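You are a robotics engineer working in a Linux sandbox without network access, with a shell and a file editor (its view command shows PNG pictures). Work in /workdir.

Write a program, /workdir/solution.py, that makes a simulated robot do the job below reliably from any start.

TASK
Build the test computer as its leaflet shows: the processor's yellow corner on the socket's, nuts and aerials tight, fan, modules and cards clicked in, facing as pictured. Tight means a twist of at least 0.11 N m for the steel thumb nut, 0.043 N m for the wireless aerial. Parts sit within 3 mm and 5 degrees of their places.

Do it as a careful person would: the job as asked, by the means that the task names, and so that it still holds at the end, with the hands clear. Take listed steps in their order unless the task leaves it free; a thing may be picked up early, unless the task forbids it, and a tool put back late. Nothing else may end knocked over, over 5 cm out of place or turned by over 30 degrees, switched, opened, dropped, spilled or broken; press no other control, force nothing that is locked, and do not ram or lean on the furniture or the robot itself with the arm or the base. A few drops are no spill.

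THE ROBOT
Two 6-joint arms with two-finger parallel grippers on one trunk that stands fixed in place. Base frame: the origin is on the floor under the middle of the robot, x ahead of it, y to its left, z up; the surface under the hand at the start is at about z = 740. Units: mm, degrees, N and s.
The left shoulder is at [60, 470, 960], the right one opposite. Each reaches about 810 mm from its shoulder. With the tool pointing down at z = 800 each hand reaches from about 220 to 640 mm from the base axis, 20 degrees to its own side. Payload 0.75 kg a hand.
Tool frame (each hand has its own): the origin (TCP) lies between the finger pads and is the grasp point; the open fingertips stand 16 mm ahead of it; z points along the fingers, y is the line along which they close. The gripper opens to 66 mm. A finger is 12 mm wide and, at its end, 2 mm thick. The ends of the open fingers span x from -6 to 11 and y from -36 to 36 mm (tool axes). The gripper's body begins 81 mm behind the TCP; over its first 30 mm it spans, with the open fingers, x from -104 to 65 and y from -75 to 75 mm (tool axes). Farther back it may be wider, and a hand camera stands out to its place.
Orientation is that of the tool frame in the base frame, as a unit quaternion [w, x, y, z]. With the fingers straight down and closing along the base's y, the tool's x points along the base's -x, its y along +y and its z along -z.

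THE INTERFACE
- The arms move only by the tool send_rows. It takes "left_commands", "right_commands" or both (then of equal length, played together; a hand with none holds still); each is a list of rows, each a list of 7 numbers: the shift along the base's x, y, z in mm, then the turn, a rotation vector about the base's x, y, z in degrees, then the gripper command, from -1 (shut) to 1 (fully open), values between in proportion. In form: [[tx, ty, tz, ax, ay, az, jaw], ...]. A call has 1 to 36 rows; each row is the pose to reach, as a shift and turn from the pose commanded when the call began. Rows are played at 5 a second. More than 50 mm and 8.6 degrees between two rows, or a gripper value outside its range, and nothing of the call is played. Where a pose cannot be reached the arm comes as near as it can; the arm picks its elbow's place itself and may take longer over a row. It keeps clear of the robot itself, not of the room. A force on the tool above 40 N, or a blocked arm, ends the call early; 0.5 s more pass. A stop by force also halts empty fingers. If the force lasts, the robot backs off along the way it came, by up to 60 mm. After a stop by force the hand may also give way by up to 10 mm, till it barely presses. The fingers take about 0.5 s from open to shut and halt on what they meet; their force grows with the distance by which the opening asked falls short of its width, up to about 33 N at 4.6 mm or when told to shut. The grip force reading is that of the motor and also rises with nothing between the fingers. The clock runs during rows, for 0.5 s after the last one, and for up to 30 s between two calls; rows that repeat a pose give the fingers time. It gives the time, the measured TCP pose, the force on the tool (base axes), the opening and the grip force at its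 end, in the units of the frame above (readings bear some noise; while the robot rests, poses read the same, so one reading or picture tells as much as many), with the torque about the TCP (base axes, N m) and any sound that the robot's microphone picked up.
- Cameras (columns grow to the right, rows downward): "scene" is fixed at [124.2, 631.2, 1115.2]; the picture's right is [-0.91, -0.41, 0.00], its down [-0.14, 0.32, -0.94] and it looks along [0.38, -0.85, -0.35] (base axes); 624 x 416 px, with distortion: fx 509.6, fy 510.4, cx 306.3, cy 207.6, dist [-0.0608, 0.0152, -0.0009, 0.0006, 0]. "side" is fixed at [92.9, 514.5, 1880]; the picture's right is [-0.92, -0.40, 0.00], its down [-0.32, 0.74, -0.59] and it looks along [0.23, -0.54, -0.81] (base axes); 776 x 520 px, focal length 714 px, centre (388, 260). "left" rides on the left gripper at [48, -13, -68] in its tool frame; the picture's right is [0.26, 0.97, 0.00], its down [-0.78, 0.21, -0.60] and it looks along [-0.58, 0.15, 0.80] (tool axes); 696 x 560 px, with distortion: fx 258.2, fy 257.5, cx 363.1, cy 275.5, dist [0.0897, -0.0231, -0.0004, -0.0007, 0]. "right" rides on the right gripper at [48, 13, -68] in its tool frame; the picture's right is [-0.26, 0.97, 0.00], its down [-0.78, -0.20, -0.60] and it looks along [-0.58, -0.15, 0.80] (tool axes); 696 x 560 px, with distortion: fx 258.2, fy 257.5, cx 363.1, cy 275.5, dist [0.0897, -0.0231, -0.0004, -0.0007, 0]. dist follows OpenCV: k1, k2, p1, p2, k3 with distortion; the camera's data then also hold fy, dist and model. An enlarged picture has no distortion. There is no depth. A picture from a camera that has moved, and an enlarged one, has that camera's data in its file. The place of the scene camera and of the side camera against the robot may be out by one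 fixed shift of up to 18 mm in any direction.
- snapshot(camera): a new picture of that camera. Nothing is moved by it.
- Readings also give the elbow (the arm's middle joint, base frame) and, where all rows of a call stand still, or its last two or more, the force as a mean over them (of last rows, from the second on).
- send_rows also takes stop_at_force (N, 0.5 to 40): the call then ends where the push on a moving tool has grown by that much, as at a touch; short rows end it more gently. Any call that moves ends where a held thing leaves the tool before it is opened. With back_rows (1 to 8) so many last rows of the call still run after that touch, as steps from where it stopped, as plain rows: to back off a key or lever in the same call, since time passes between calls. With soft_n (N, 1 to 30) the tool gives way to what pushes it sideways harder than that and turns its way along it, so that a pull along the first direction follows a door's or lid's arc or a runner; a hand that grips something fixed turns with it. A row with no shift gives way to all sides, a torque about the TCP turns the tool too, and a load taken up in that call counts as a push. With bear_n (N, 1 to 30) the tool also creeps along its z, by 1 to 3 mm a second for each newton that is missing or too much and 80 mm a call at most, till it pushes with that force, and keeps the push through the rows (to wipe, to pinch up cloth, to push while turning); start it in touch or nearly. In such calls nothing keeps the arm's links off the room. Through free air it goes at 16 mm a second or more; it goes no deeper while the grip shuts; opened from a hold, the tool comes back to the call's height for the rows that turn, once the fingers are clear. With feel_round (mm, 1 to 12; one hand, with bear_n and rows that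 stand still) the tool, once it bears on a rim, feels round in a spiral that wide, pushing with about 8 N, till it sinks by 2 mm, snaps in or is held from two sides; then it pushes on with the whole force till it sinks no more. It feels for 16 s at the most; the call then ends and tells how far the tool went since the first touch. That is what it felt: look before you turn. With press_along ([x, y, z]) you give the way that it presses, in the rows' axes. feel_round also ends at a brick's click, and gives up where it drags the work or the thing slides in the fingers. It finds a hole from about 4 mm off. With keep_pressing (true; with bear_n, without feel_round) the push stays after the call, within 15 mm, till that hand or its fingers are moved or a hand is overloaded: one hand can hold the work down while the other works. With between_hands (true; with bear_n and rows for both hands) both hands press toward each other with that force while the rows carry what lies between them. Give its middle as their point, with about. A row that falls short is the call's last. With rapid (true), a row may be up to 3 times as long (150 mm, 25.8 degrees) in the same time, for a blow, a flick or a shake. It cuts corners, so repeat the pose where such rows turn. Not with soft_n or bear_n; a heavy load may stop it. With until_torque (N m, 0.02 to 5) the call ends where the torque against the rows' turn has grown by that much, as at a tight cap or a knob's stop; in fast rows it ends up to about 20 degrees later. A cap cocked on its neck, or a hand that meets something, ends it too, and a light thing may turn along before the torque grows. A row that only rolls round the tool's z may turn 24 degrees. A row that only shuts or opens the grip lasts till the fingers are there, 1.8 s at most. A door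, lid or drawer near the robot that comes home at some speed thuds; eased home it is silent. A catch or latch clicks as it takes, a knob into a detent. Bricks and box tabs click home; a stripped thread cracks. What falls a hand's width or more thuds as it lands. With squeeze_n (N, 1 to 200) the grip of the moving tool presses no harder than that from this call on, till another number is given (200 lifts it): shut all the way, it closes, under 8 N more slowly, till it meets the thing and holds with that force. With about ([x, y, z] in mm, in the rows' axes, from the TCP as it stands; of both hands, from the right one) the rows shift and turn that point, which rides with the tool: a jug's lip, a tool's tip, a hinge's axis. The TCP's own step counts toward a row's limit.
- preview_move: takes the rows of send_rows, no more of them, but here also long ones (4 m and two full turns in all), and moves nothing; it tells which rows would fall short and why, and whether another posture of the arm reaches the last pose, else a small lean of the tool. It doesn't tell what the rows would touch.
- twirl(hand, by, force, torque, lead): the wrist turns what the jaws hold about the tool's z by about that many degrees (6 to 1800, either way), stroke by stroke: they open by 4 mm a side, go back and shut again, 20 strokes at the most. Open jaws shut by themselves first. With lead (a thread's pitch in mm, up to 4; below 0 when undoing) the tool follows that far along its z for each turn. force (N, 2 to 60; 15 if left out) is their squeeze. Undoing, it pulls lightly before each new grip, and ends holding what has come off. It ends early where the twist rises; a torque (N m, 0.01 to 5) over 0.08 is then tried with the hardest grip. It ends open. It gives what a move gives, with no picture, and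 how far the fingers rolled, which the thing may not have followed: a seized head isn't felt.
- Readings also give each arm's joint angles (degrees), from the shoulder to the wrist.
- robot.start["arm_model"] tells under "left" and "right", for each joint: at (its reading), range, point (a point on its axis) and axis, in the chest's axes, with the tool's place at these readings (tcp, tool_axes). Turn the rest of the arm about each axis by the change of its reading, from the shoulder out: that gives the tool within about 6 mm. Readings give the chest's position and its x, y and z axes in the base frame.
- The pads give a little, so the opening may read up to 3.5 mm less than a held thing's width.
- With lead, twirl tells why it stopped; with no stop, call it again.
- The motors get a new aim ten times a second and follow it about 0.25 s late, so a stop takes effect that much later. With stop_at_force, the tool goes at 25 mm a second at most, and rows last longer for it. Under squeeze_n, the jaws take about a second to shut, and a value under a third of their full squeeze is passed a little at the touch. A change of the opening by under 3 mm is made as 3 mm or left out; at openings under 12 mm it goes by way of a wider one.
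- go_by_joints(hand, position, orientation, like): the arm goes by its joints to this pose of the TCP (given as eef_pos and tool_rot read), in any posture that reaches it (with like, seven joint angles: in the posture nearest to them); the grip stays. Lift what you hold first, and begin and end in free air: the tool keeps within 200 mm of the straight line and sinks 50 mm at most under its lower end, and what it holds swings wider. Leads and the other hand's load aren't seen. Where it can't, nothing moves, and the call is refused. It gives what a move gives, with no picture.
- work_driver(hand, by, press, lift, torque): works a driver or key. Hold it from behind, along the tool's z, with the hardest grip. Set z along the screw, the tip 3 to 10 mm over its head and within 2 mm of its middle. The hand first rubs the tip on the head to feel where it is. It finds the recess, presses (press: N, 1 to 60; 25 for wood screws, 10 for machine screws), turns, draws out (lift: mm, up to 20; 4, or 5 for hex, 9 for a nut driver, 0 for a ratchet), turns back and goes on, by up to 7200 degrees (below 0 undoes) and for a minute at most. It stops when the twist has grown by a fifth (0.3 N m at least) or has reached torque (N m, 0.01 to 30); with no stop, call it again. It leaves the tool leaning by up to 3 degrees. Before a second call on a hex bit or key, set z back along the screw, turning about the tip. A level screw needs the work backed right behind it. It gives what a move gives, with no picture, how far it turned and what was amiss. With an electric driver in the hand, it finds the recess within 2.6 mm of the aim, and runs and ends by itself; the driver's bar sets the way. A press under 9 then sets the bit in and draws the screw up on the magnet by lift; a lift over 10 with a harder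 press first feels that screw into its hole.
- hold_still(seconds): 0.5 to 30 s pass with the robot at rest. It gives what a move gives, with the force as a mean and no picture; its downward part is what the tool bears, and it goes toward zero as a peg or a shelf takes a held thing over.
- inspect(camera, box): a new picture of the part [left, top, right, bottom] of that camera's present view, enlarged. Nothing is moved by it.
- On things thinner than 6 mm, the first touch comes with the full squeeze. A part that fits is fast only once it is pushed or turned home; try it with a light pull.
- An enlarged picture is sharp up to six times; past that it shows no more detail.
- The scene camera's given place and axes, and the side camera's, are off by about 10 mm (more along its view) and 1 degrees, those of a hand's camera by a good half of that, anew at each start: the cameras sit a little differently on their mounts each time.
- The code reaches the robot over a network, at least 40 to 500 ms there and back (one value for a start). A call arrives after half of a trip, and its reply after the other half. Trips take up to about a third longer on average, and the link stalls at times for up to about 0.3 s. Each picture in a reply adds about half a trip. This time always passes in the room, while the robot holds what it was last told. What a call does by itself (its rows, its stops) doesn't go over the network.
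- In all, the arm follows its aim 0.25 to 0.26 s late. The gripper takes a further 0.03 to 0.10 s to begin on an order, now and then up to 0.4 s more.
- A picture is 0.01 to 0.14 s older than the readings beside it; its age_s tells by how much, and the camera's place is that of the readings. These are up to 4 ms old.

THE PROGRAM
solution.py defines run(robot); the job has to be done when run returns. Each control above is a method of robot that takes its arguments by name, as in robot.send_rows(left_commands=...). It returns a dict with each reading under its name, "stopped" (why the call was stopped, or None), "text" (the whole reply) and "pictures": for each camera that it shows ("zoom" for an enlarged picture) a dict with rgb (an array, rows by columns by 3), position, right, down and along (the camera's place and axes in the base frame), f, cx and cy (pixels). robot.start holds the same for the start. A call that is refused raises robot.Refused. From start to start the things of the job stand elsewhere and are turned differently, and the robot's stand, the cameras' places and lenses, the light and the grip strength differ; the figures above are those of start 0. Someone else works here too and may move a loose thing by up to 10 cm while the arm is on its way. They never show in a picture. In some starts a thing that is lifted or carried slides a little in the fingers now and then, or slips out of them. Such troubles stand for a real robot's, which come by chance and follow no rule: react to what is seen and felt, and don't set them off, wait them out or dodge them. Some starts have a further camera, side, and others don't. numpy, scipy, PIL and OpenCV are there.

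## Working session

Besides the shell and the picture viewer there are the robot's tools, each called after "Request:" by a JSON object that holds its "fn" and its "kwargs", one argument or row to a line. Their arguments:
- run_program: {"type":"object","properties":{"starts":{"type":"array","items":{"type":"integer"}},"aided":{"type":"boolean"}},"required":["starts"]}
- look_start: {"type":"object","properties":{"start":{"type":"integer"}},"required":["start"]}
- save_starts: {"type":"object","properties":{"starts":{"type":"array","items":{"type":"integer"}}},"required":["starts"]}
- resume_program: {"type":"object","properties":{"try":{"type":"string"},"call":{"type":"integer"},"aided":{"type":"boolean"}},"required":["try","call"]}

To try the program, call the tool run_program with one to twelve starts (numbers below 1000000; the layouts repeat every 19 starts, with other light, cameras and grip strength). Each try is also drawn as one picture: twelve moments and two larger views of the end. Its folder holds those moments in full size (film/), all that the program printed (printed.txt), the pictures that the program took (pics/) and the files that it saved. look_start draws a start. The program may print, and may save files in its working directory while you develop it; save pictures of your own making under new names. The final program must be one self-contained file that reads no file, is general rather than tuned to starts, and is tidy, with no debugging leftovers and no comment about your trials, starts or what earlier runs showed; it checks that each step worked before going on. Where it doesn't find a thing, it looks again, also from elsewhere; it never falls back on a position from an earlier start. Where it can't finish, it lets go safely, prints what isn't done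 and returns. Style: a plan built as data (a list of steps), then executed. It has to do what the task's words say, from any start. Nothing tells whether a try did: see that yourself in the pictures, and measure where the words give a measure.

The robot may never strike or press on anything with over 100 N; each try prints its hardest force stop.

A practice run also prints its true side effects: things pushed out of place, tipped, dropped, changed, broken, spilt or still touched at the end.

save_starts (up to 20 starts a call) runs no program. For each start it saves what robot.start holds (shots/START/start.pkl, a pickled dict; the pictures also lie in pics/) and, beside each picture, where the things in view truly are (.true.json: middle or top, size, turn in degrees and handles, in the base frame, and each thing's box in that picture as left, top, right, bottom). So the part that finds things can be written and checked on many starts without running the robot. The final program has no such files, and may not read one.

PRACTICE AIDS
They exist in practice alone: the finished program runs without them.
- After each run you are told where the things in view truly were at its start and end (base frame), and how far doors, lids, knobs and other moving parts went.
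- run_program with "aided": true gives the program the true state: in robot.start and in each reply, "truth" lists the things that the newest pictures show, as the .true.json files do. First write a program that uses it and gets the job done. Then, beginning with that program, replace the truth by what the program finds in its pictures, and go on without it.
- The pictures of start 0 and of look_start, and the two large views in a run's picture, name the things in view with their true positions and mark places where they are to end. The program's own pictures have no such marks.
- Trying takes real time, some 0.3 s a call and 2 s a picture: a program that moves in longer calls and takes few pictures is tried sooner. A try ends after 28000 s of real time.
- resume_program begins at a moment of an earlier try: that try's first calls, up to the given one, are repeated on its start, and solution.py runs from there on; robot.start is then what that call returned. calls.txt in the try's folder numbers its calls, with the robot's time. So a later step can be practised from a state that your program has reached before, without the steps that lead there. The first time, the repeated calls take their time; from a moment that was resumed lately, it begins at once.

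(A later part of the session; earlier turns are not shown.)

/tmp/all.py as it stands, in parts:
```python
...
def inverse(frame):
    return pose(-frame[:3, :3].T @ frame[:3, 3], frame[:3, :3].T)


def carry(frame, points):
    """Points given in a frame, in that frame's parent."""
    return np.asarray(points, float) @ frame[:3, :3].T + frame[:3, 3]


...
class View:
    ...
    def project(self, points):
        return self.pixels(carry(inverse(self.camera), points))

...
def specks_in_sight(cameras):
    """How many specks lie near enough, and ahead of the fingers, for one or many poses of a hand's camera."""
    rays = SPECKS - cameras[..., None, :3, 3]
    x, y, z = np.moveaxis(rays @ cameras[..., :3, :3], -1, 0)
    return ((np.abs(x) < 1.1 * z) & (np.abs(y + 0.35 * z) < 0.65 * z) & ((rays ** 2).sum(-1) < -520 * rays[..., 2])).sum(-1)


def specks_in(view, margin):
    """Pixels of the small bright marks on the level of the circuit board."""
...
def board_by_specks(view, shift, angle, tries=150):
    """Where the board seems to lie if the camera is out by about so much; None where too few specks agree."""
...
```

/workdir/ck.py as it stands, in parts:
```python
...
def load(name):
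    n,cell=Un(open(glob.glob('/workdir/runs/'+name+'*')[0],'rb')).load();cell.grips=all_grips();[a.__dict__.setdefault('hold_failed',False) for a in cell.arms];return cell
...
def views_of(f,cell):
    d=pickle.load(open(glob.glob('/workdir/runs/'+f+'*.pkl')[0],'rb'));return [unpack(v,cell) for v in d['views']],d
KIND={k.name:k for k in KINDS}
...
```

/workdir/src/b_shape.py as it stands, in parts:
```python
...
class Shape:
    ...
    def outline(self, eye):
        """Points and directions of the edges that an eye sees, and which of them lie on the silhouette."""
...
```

```bash
cd /workdir && cat src/c_view.py; cat > t1.py <<'E'
from ck import *
cell=load('037_start0/ck_0594_loose')
for run in ('037_start0','037_start3'):
  for f in sorted(glob.glob(f'/workdir/runs/{run}/dbg/*hand.pkl')):
    vs,d=views_of(f[14:-4],cell)
    if len(vs)<2 or all(v.doubt<.5 for v in vs): continue
    out=[]
    for v in vs:
        s=f'{v.arm.side[0]} d{v.doubt} in sight {specks_in_sight(v.camera)}'
        for w in (v,v.close):
            if w is not None:
                px=specks_in(w,10);r=board_by_specks(w,3,.4,60)
                s+=f' | {len(px)} -> {r[1] if r else None}'
        out.append(s)
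    print(f[-13:-9],d['kind'][:6],' || '.join(out))
E
./py t1.py | awk 'NR%2==1'
```

```text
from b_shape import *


# ---------------------------------------------------------------- pictures and fitting

def sample(image, pixels):
    pixels = np.asarray(pixels, np.float32)
    flat = pixels.reshape(-1, 2)
    padded = np.resize(flat, (len(flat) // 256 + 1, 256, 2))
    values = cv2.remap(image, padded, None, cv2.INTER_LINEAR, borderMode=cv2.BORDER_REPLICATE)
    return values.reshape(-1, *image.shape[2:])[:len(flat)].reshape(*pixels.shape[:-1], *image.shape[2:])


def stroke_scores(strokes, pixels, tangents):
    """What View.strokes holds at some pixels, for edges that run along the tangents."""
    way = np.round(np.arctan2(tangents[..., 1], tangents[..., 0]) * 8 / np.pi).astype(int) % 8
    columns, rows = np.moveaxis(np.clip(pixels + 0.5, 0, np.array(strokes.shape[:0:-1]) - 1).astype(int), -1, 0)
    return strokes[way, rows, columns]


class View:
    """A picture with its lens, the pose of its camera and the pixels that the fingers leave free."""

    def __init__(self, picture, camera):
        self.camera = camera
        self.rgb = picture["rgb"]
        self.focal = np.array([picture["f"], picture.get("fy", picture["f"])], float)
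        self.centre = np.array([picture["cx"], picture["cy"]], float)
        self.lens = np.array(picture.get("dist", np.zeros(5)), float)
        self.size = np.array(self.rgb.shape[1::-1])
        self.free = np.ones(self.rgb.shape[:2], np.float32)
        self.smooth = cv2.GaussianBlur(self.rgb.astype(np.float32), (0, 0), 0.7)
        self.mat, self.materials, self.close, self.doubt = None, None, None, 0.05

    def pixels(self, local):
        """Pixels of points that are given in the camera's frame."""
        depth = np.maximum(local[..., 2], 1e-3)
        x, y = local[..., 0] / depth, local[..., 1] / depth
        if self.lens.any():
            k1, k2, p1, p2, k3 = self.lens
            r = np.minimum(x * x + y * y, 3.2)
            grow = 1 + r * (k1 + r * (k2 + r * k3))
            x, y = (x * grow + 2 * p1 * x * y + p2 * (r + 2 * x * x), y * grow + p1 * (r + 2 * y * y) + 2 * p2 * x * y)
        return np.clip(np.stack([x, y], -1) * self.focal + self.centre, -1e4, 1e4)

    def project(self, points):
        return self.pixels(carry(inverse(self.camera), points))

    def rays(self, pixels):
        """Directions, in the world, in which pixels look."""
        flat = (np.asarray(pixels, float).reshape(-1, 2) - self.centre) / self.focal
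        guess = flat.copy()
        for _ in range(12 if self.lens.any() else 0):
            guess += 0.9 * (flat - (self.pixels(np.c_[guess, np.ones(len(guess))]) - self.centre) / self.focal)
        return unit(np.c_[guess, np.ones(len(guess))]) @ self.camera[:3, :3].T

    def on_level(self, pixels, level):
        rays = self.rays(pixels)
        return self.camera[:3, 3] + rays * ((level - self.camera[2, 3]) / np.minimum(rays[:, 2], -1e-3))[:, None]

    def shows(self, pixels, border=3):
        inside = ((pixels >= border) & (pixels < self.size - 1 - border)).all(-1)
        return inside & (sample(self.free, pixels) > 0.9) if inside.any() else inside

    def sharpest(self, point):
        """The enlarged picture that goes with this one, if it shows a point; else this one."""
        if self.close is None:
            return self
        return self.close if (np.abs(self.close.project(point) / self.close.size - 0.5) < 0.4).all() else self

    def strokes(self, reach):
        """For each of eight directions, how much of an edge runs that way within reach of each pixel."""
        shade = np.log(self.smooth + 12)
        right, down = cv2.Sobel(shade, -1, 1, 0, scale=1 / 8), cv2.Sobel(shade, -1, 0, 1, scale=1 / 8)
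        rr, rd, dd = (right * right).mean(2), (right * down).mean(2), (down * down).mean(2)
        maps = []
        for angle in np.arange(8) * np.pi / 8:
            along = np.abs(rr * np.cos(angle) ** 2 + rd * np.sin(2 * angle) + dd * np.sin(angle) ** 2)
            rise = np.maximum(np.sqrt(np.abs(rr + dd - along)) - 1.5 * np.sqrt(along) - 0.005, 0).astype(np.float32)
            wide = cv2.dilate(rise / (rise + 0.03) * self.free, np.ones((2 * reach + 1, 2 * reach + 1)))
            maps.append(cv2.GaussianBlur(wide, (0, 0), 0.7 * reach))
        return np.stack(maps)

    def slopes(self, frame, points):
        """Pixels of a frame's points, and how they move as the frame is nudged."""
        to_camera = inverse(self.camera)
        lever = points @ frame[:3, :3].T
        local = carry(to_camera, lever + frame[:3, 3])
        pixels = self.pixels(local)
        by_shift = np.stack([self.pixels(local + 0.01 * axis) - pixels for axis in to_camera[:3, :3].T], -1) / 0.01
        return pixels, np.concatenate([by_shift, np.radians(np.cross(lever[:, None], by_shift))], -1)


class Edges:
    """The steps in brightness or colour that lie across a shape's edges in one view."""

    def __init__(self, view, shape, frame, reach, others=()):
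        eye = view.camera[:3, 3]
        points, along, rim = shape.outline(carry(inverse(frame), eye))
        world = carry(frame, points)
        pixels = view.project(world)
        tangent = view.project(world + 0.1 * along @ frame[:3, :3].T) - pixels
        scale = view.focal[0] / norm(world - eye, axis=1)
        keep = view.shows(pixels) & (norm(tangent, axis=1) > 0.025 * scale)
        for solids, place in others:
            if keep.any():
                back = inverse(place)
                keep[keep] = ~hides(solids, carry(back, eye), carry(back, world[keep]))
        self.view, self.points, self.rim, self.pixels = view, points[keep], rim[keep], pixels[keep]
        self.count = keep.sum()
        if not self.count:
            return
        self.scale = np.median(scale[keep])
        tangent = unit(tangent[keep])
        self.normals = tangent[:, ::-1] * [1, -1]
        self.weights = self._uncrowded(tangent)
        span = np.ceil(np.clip(reach * self.scale, 2, 60)) + 2
        steps = np.arange(-span, span + 0.1, 0.5)
        line = self.pixels[:, None] + steps[:, None] * self.normals[:, None]
        wide = np.clip(0.3 * shape.spacing * self.scale, 0.7, 2.5)
        profile = sum(sample(view.smooth, line + side * wide * tangent[:, None]) for side in (-1, 0, 1)) / 3
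        rise = np.sqrt(((profile[:, 3:] - profile[:, :-3]) ** 2).mean(2))
        before, here, after = rise[:, :-2], rise[:, 1:-1], rise[:, 2:]
        peak = (here > before) & (here >= after) & view.shows(line[:, 2:-3], 1)
        self.places = steps[2:-3] + 0.25 + 0.25 * (before - after) / np.minimum(before + after - 2 * here, -1e-6)
        contrast = np.maximum(here - 1.2, 0) / (2.5 + 0.03 * profile[:, 2:-3].mean(2))
        self.strength = peak * contrast / (1 + contrast)

    def _uncrowded(self, tangent):
        """Less weight for edges that run too close beside each other to be told apart."""
        weights = np.ones(self.count)
        one, other = cKDTree(self.pixels).query_pairs(6, output_type="ndarray").T
        across = np.abs(((self.pixels[one] - self.pixels[other]) * self.normals[one]).sum(1))
        close = (across > 0.6) & (across < 3) & (np.abs((tangent[one] * tangent[other]).sum(1)) > 0.97)
        weights[one[close]] = weights[other[close]] = 0.25
        return weights

    def match(self, frame, spread):
        """For each edge point: the way to its likeliest step, that step's worth, and the point's slopes."""
        pixels, slopes = self.view.slopes(frame, self.points)
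        way = self.places - ((pixels - self.pixels) * self.normals).sum(1, keepdims=True)
        worth = self.strength * np.exp(-0.5 * (way / max(spread * self.scale, 0.9)) ** 2)
        best = np.arange(self.count), worth.argmax(1)
        return way[best], worth[best], (slopes * self.normals[..., None]).sum(1)
0418 thumb  r d0.7 in sight 1 | 1 -> None | 0 -> None || l d0.7 in sight 28 | 4 -> None | 2 -> None
0523 thumb  l d0.7 in sight 15 | 13 -> 13 | 0 -> None || r d0.7 in sight 30 | 2 -> None | 0 -> None
0557 thumb  r d0.7 in sight 41 | 11 -> 10 | 1 -> None || l d0.15 in sight 41 | 21 -> 17 | 1 -> None
0573 thumb  r d0.7 in sight 40 | 11 -> None | 1 -> None || l d0.15 in sight 41 | 21 -> 16 | 1 -> None
0680 memory r d0.15 in sight 58 | 22 -> 18 || l d0.7 in sight 21 | 10 -> None | 25 -> 13
0701 memory r d0.7 in sight 46 | 13 -> 9 || l d0.7 in sight 23 | 12 -> 11 | 22 -> 16
0719 memory r d0.7 in sight 36 | 14 -> None || l d0.7 in sight 23 | 9 -> None | 14 -> 10
0785 memory r d0.15 in sight 57 | 26 -> 16 || l d0.7 in sight 33 | 6 -> None | 21 -> 12
0801 memory r d0.15 in sight 48 | 20 -> 16 || l d0.7 in sight 34 | 6 -> None | 20 -> 12
0826 memory r d0.15 in sight 45 | 19 -> 13 || l d0.7 in sight 34 | 5 -> None | 21 -> 15
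0846 memory r d0.15 in sight 43 | 20 -> 15 || l d0.7 in sight 34 | 7 -> None | 22 -> 14
0870 memory r d0.15 in sight 43 | 20 -> 14 || l d0.7 in sight 34 | 6 -> None | 21 -> 14
0926 memory l d0.7 in sight 48 | 5 -> None || r d0.15 in sight 49 | 24 -> 19 | 9 -> None
1022 orange r d0.15 in sight 73 | 27 -> 24 | 6 -> None || l d0.7 in sight 53 | 9 -> 10 | 9 -> 9
1048 orange r d0.15 in sight 74 | 26 -> 25 | 6 -> None || l d0.7 in sight 53 | 11 -> 11 | 9 -> 9
1390 graphi l d0.7 in sight 61 | 13 -> 10 || r d0.7 in sight 77 | 31 -> 13 | 40 -> 10
1512 sound  l d0.7 in sight 64 | 9 -> None | 9 -> None || r d0.15 in sight 70 | 23 -> 18 | 11 -> None
1586 sound  r d0.7 in sight 65 | 8 -> None | 4 -> None || l d0.7 in sight 55 | 12 -> 11 | 13 -> None
1632 aerial r d0.7 in sight 0 | 0 -> None | 0 -> None || l d0.15 in sight 118 | 45 -> 20 | 0 -> None
1696 aerial l d0.7 in sight 8 | 5 -> None | 3 -> None || r d0.7 in sight 45 | 0 -> None | 0 -> None
1727 aerial r d0.7 in sight 39 | 8 -> None | 12 -> 10 || l d0.7 in sight 48 | 10 -> None | 1 -> None
0486 memory r d0.7 in sight 1 | 2 -> None || l d0.7 in sight 0 | 0 -> None | 2 -> None
0520 memory r d0.7 in sight 1 | 1 -> None || l d0.7 in sight 1 | 3 -> None | 2 -> None
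0612 memory r d0.15 in sight 52 | 24 -> 21 || l d0.7 in sight 31 | 16 -> 12 | 24 -> 17
0657 memory r d0.15 in sight 52 | 24 -> 21 || l d0.7 in sight 31 | 16 -> 12 | 24 -> 16
0695 memory r d0.7 in sight 7 | 1 -> None || l d0.7 in sight 1 | 4 -> None | 0 -> None
0701 memory r d0.7 in sight 7 | 1 -> None || l d0.7 in sight 1 | 4 -> None | 1 -> None
0737 memory r d0.7 in sight 1 | 1 -> None || l d0.15 in sight 11 | 16 -> 14 | 3 -> None
0759 memory r d0.7 in sight 8 | 3 -> None || l d0.7 in sight 0 | 0 -> None | 7 -> None
0922 yellow r d0.7 in sight 0 | 0 -> None | 0 -> None || l d0.7 in sight 3 | 4 -> None | 4 -> None
0960 yellow r d0.7 in sight 0 | 0 -> None | 0 -> None || l d0.7 in sight 1 | 2 -> None | 3 -> None
0984 yellow r d0.7 in sight 13 | 2 -> None | 0 -> None || l d0.15 in sight 30 | 27 -> 27 | 6 -> None
1091 sound  r d0.7 in sight 49 | 12 -> 11 | 3 -> None || l d0.15 in sight 48 | 10 -> 13 | 9 -> None
```

```bash
cd /workdir && sed -n 1,156p src/b_shape.py; cat > t1.py <<'E'
from ck import *
cell=load('037_start0/ck_0594_loose')
rows=[]
for f in ('037_start0/dbg/0788_hand','037_start3/dbg/0612_hand'):
    vs,d=views_of(f,cell);sh=KIND[d['kind']].shape;X=d['tool']@d['in_hand'];v=vs[1].close
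    k=3;im=np.ascontiguousarray(cv2.resize((255*(v.rgb/255.)**(1/1.3)).astype(np.uint8),None,fx=k,fy=k,interpolation=cv2.INTER_CUBIC))
    u=(v.project(carry(X,sh.outline(carry(inverse(X),v.camera[:3,3]))[0]))+.5)*k-.5
    for p in u: cv2.circle(im,(int(p[0]*16),int(p[1]*16)),20,(0,255,255),-1,cv2.LINE_AA,4)
    c=(u.min(0)+u.max(0))/2;rows.append(cv2.getRectSubPix(im,(1300,600),(float(c[0]),float(c[1]))))
Image.fromarray(np.vstack(rows)).save('/tmp/a.png')
E
./py t1.py
```

```text
from a_geom import *


# ---------------------------------------------------------------- shapes

def box(x, y, size_x, size_y, low, high, colour=None):
    return np.array([x, y, (low + high) / 2, size_x / 2, size_y / 2, (high - low) / 2, 0]), colour


def rod(x, y, diameter, low, high, colour=None, foot=None):
    """An upright rod; with foot, it is so much thicker at its lower end."""
    return np.array([x, y, (low + high) / 2, diameter / 2, diameter / 2, (high - low) / 2, (foot or diameter) / 2]), colour


def patch(axis, level, corners, colour=None, side=1):
    """A flat mark on the face across an axis; the corners give the two other coordinates."""
    return np.insert(np.array(corners, float), axis, level, axis=1), side * np.eye(3)[axis], colour


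def oblong(u, v, size_u, size_v):
    return [(u + a * size_u / 2, v + b * size_v / 2) for a, b in ((-1, -1), (1, -1), (1, 1), (-1, 1))]


def ring(u, v, diameter):
    angles = np.linspace(0, 2 * np.pi, int(np.clip(2.5 * diameter, 14, 48)), endpoint=False)
    return np.c_[u + diameter / 2 * np.cos(angles), v + diameter / 2 * np.sin(angles)]


def pick_some(count, total):
    return np.random.default_rng(0).permutation(total)[:count]


def depth_in(solids, points):
    """Signed distance of each point to each solid (negative inside)."""
    local = np.abs(points[:, None] - solids[:, :3])
    beyond = local - solids[:, 3:6]
    rods = solids[:, 6] > 0
    if rods.any():
        beyond[:, rods, 0] = np.hypot(local[:, rods, 0], local[:, rods, 1]) - solids[rods, 3]
        beyond[:, rods, 1] = -1e3
    return norm(np.maximum(beyond, 0), axis=2) + np.minimum(beyond.max(2), 0)


def hides(solids, eye, points, margin=-0.25):
    """Which points the solids, grown by a margin, hide from the eye."""
    ray = eye - points
    ray = np.where(np.abs(ray) < 1e-6, 1e-6, ray)[:, None].astype(np.float32)
    start = (points[:, None] - solids[:, :3]).astype(np.float32)
    half = np.maximum(solids[:, 3:6] + margin, 0.01).astype(np.float32)
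    middle, width = -start / ray, half / np.abs(ray)
    enter, leave = middle - width, middle + width
    rods = solids[:, 6] > 0
    if rods.any():
        flat, across = start[:, rods, :2], ray[..., :2]
        length = (across ** 2).sum(2)
        nearest = -(flat * across).sum(2) / length
        chord = half[rods, 0] ** 2 - ((flat + nearest[..., None] * across) ** 2).sum(2)
        chord = np.sign(chord) * np.sqrt(np.abs(chord) / length)
        enter[:, rods, 0], leave[:, rods, 0] = nearest - chord, nearest + chord
    return (np.maximum(enter.max(2), 0) < np.minimum(leave.min(2), 1)).any(1)


class Shape:
    """Boxes and upright rods with flat marks on them, sampled along their edges and over their faces."""

    def __init__(self, solids, marks=(), spacing=2.5, rounding=0.0):
        self.solids = np.array([solid for solid, _ in solids])
        self.spacing, self.rounding = spacing, rounding
        self.low = (self.solids[:, :3] - self.solids[:, 3:6]).min(0)
        self.high = (self.solids[:, :3] + self.solids[:, 3:6]).max(0)
        self.middle, self.radius = (self.low + self.high) / 2, norm(self.high - self.low) / 2
        self.corners = np.array(list(itertools.product(*zip(self.low, self.high))))
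        edges, faces, self.flanks = [], [], []
        for solid, colour in solids:
            (self._add_rod if solid[6] else self._add_box)(solid, colour, edges, faces)
        self.points = np.vstack([face[0] for face in faces])
        self.normals = np.vstack([np.broadcast_to(face[1], face[0].shape) for face in faces])
        self.colours = np.concatenate([[face[2] or ""] * len(face[0]) for face in faces]).astype("U8")
        for corners, normal, colour in marks:
            self._add_mark(corners, normal, colour, edges)
        outside = depth_in(self.solids, self.points + 0.3 * self.normals).min(1) > 0
        self.points, self.normals, self.colours = self.points[outside], self.normals[outside], self.colours[outside]
        self.edges = np.vstack(edges)
        self.skin = np.vstack([self.points, self.edges[:, 0]])
        cells = np.unique((self.skin // 7).astype(int), axis=0, return_index=True)[1]
        self.balls = np.c_[self.skin[cells], np.full(len(cells), 4.5)]
        body = self.edges[depth_in(self.solids[[colour != "gold" for _, colour in solids]], self.edges[:, 0]).min(1) < 1, 0]
        self.feet = np.insert(body[pick_some(60, len(body))], 3, 0, axis=1)

    def _line(self, start, end, one, other):
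        """Rows of point, direction and the normals of the two faces that meet there."""
        count = max(1, int(round(norm(end - start) / self.spacing)))
        points = start + np.outer((np.arange(count) + 0.5) / count, end - start)
        return np.stack(np.broadcast_arrays(points, unit(end - start), one, other), 1)

    def _spread(self, half):
        count = max(1, int(round(half / self.spacing)))
        return ((np.arange(count) + 0.5) / count * 2 - 1) * half

    def _add_box(self, solid, colour, edges, faces):
        middle, half = solid[:3], solid[3:6]
        for axis in range(3):
            along, one, other = np.roll(np.eye(3), -axis, 0)
            for a, b in itertools.product((-1, 1), repeat=2):
                corner = middle + (a * one + b * other) * half
                edges.append(self._line(corner - along * half, corner + along * half, a * one, b * other))
            grid = np.array([u * one + v * other for u in self._spread(half @ one) for v in self._spread(half @ other)])
            faces += [(middle + side * along * half + grid, side * along, colour) for side in (-1, 1)]

    def _add_rod(self, solid, colour, edges, faces):
        middle, up = solid[:3], np.array([0, 0, 1.0])
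        out = np.insert(unit(ring(0, 0, 2 * solid[3])), 2, 0, axis=1)
        for side, radius in ((-1, solid[6]), (1, solid[3])):
            end = middle + side * up * solid[5]
            edges.append(np.stack(np.broadcast_arrays(end + out * radius, np.cross(up, out), out, side * up), 1))
            faces.append((end + out[::3] * radius * 0.7, side * up, colour))
        levels = self._spread(solid[5])
        radii = np.interp(levels, (-solid[5], solid[5]), solid[[6, 3]])
        faces += [(middle + level * up + out[::2] * radius, out[::2], colour) for level, radius in zip(levels, radii)]
        self.flanks.append((np.stack(np.broadcast_arrays(middle + levels[:, None] * up, up, up, up), 1), radii))

    def _add_mark(self, corners, normal, colour, edges):
        edges += [self._line(a, b, normal, normal) for a, b in zip(corners, np.roll(corners, -1, 0))]
        inward = np.cross(normal, np.roll(corners, -1, 0) - corners)
        inward *= np.sign((corners.mean(0) - corners[0]) @ inward[0])
        on_face = np.abs((self.points - corners[0]) @ normal) < 0.8
        within = (((self.points[:, None] - corners) * unit(inward)).sum(2) > -1).all(1)
        keep = ~(on_face & within)
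        inner = corners.mean(0) + np.concatenate([(corners - corners.mean(0))[::1 + len(corners) // 8] * share
                                                  for share in (0.3, 0.6)])
        self.points = np.vstack([self.points[keep], inner])
        self.normals = np.vstack([self.normals[keep], np.broadcast_to(normal, inner.shape)])
        self.colours = np.concatenate([self.colours[keep], [colour or ""] * len(inner)])

    def outline(self, eye):
        """Points and directions of the edges that an eye sees, and which of them lie on the silhouette."""
        edges = [self.edges]
        for line, radii in self.flanks:
            toward = (eye - line[0, 0]) * [1, 1, 0]
            share = radii[0] / max(norm(toward), radii[0] + 1e-3)
            for side in (-1, 1):
                out = unit(toward) * share + side * np.cross([0, 0, 1], unit(toward)) * np.sqrt(1 - share ** 2)
                edges.append(np.stack(np.broadcast_arrays(line[:, 0] + np.outer(radii, out), line[:, 1],
                                                          unit(toward), -unit(toward)), 1))
        points, along, one, other = np.vstack(edges).transpose(1, 0, 2)
        ray = unit(eye - points)
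        facing = np.stack([(one * ray).sum(1), (other * ray).sum(1)])
        rim = facing.min(0) < 0.02
        seen = facing.max(0) > 0.03
        seen[seen] = ~hides(self.solids, eye, points[seen])
        if self.rounding:
            out = unit(np.cross(along, ray))
            out *= np.sign((out * (one + other)).sum(1, keepdims=True))
            corner = np.abs((one * other).sum(1, keepdims=True)) < 0.5
            points = points + corner * self.rounding * (np.where(rim[:, None], out, unit(one + other)) - one - other)
        return points[seen], along[seen], rim[seen]
```

View /tmp/a.png

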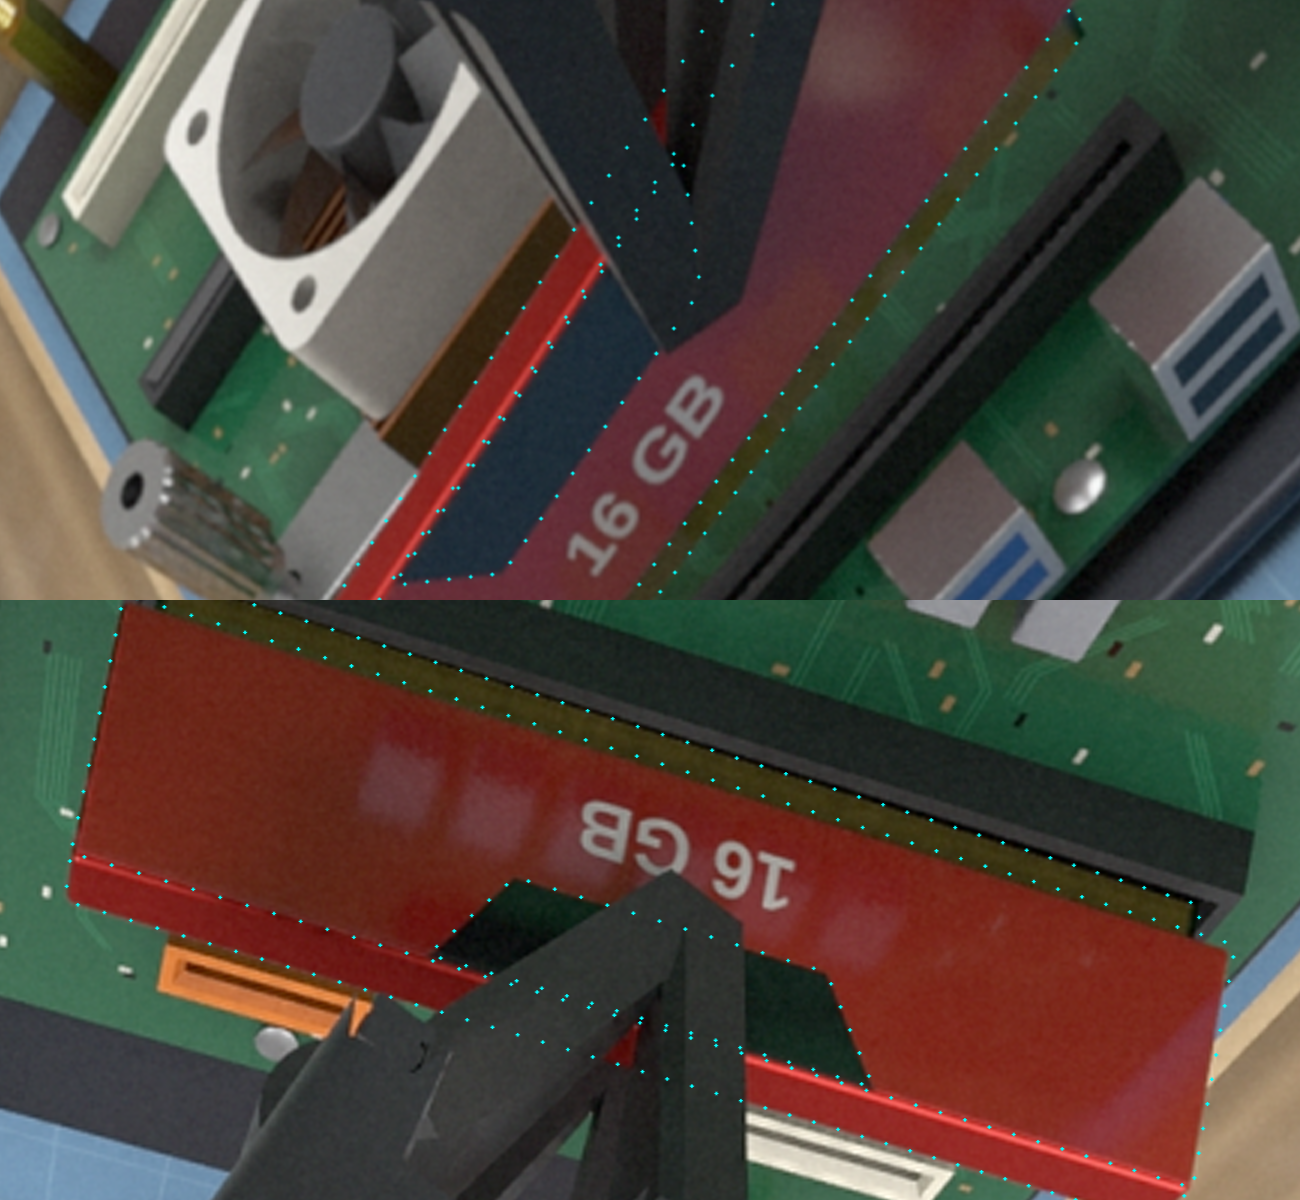

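```bash
cd /workdir && cp -r src bak_src_6 && cat edit.py && grep -n 'close_view\|\.look(\|\.zoom(\|board_by_specks\|\.anchored' src/*.py hooks.py | cut -c1-170
```

```text
def sub(p,*pairs):
    p='/workdir/src/'+p;s=open(p).read()
    for a,b in pairs:
        assert s.count(a)==1,(p,s.count(a),a);s=s.replace(a,b)
    open(p,'w').write(s)
def between(p,a,b,new):
    "replace from the start of a up to (not including) b; b None = end"
    p='/workdir/src/'+p;s=open(p).read();assert s.count(a)==1,(s.count(a),a);i=s.index(a);j=s.index(b,i+1) if b else len(s)
    open(p,'w').write(s[:i]+new+s[j:])
src/h_sight.py:89:def board_by_specks(view, shift, angle, tries=150):
src/k_cell.py:285:        found = board_by_specks(view, *doubt, tries=int(20 + 60 * doubt[1]))
src/k_cell.py:287:            found = board_by_specks(view, doubt[0] + 6, doubt[1] + 0.7, tries=80)
src/k_cell.py:288:        view.anchored = found is not None and found[1] >= 14
src/k_cell.py:289:        view.doubt = 0.15 if view.anchored else 0.7
src/k_cell.py:290:        if view.anchored:
src/l_survey.py:52:            found = board_by_specks(guess, 30, 3, tries=250)
src/l_survey.py:72:        views.append(cell.look(arm, (14, 2) if len(arm.sightings) < 3 else (5, 0.7)))
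src/l_survey.py:93:                views.append(cell.look(arm))
src/l_survey.py:115:        if not view.anchored:
src/n_scene.py:101:def close_view(cell, arm, points):
src/n_scene.py:102:    return cell.zoom(cell.look(arm), points)
src/n_scene.py:115:        views.append(close_view(cell, arm, part.middle + 1.25 * (carry(part.frame, part.shape.corners) - part.middle)))
src/p_hold.py:87:        views = [close_view(cell, arm, around(part)) for arm in (part.holder, watcher) if arm]
src/p_hold.py:117:    view = close_view(cell, arm, around(part)).sharpest(part.middle)
src/q_build.py:58:    views = [close_view(cell, arm, around(part, place)) for arm in arms if arm]
src/q_build.py:197:        cell.look(arm)
```

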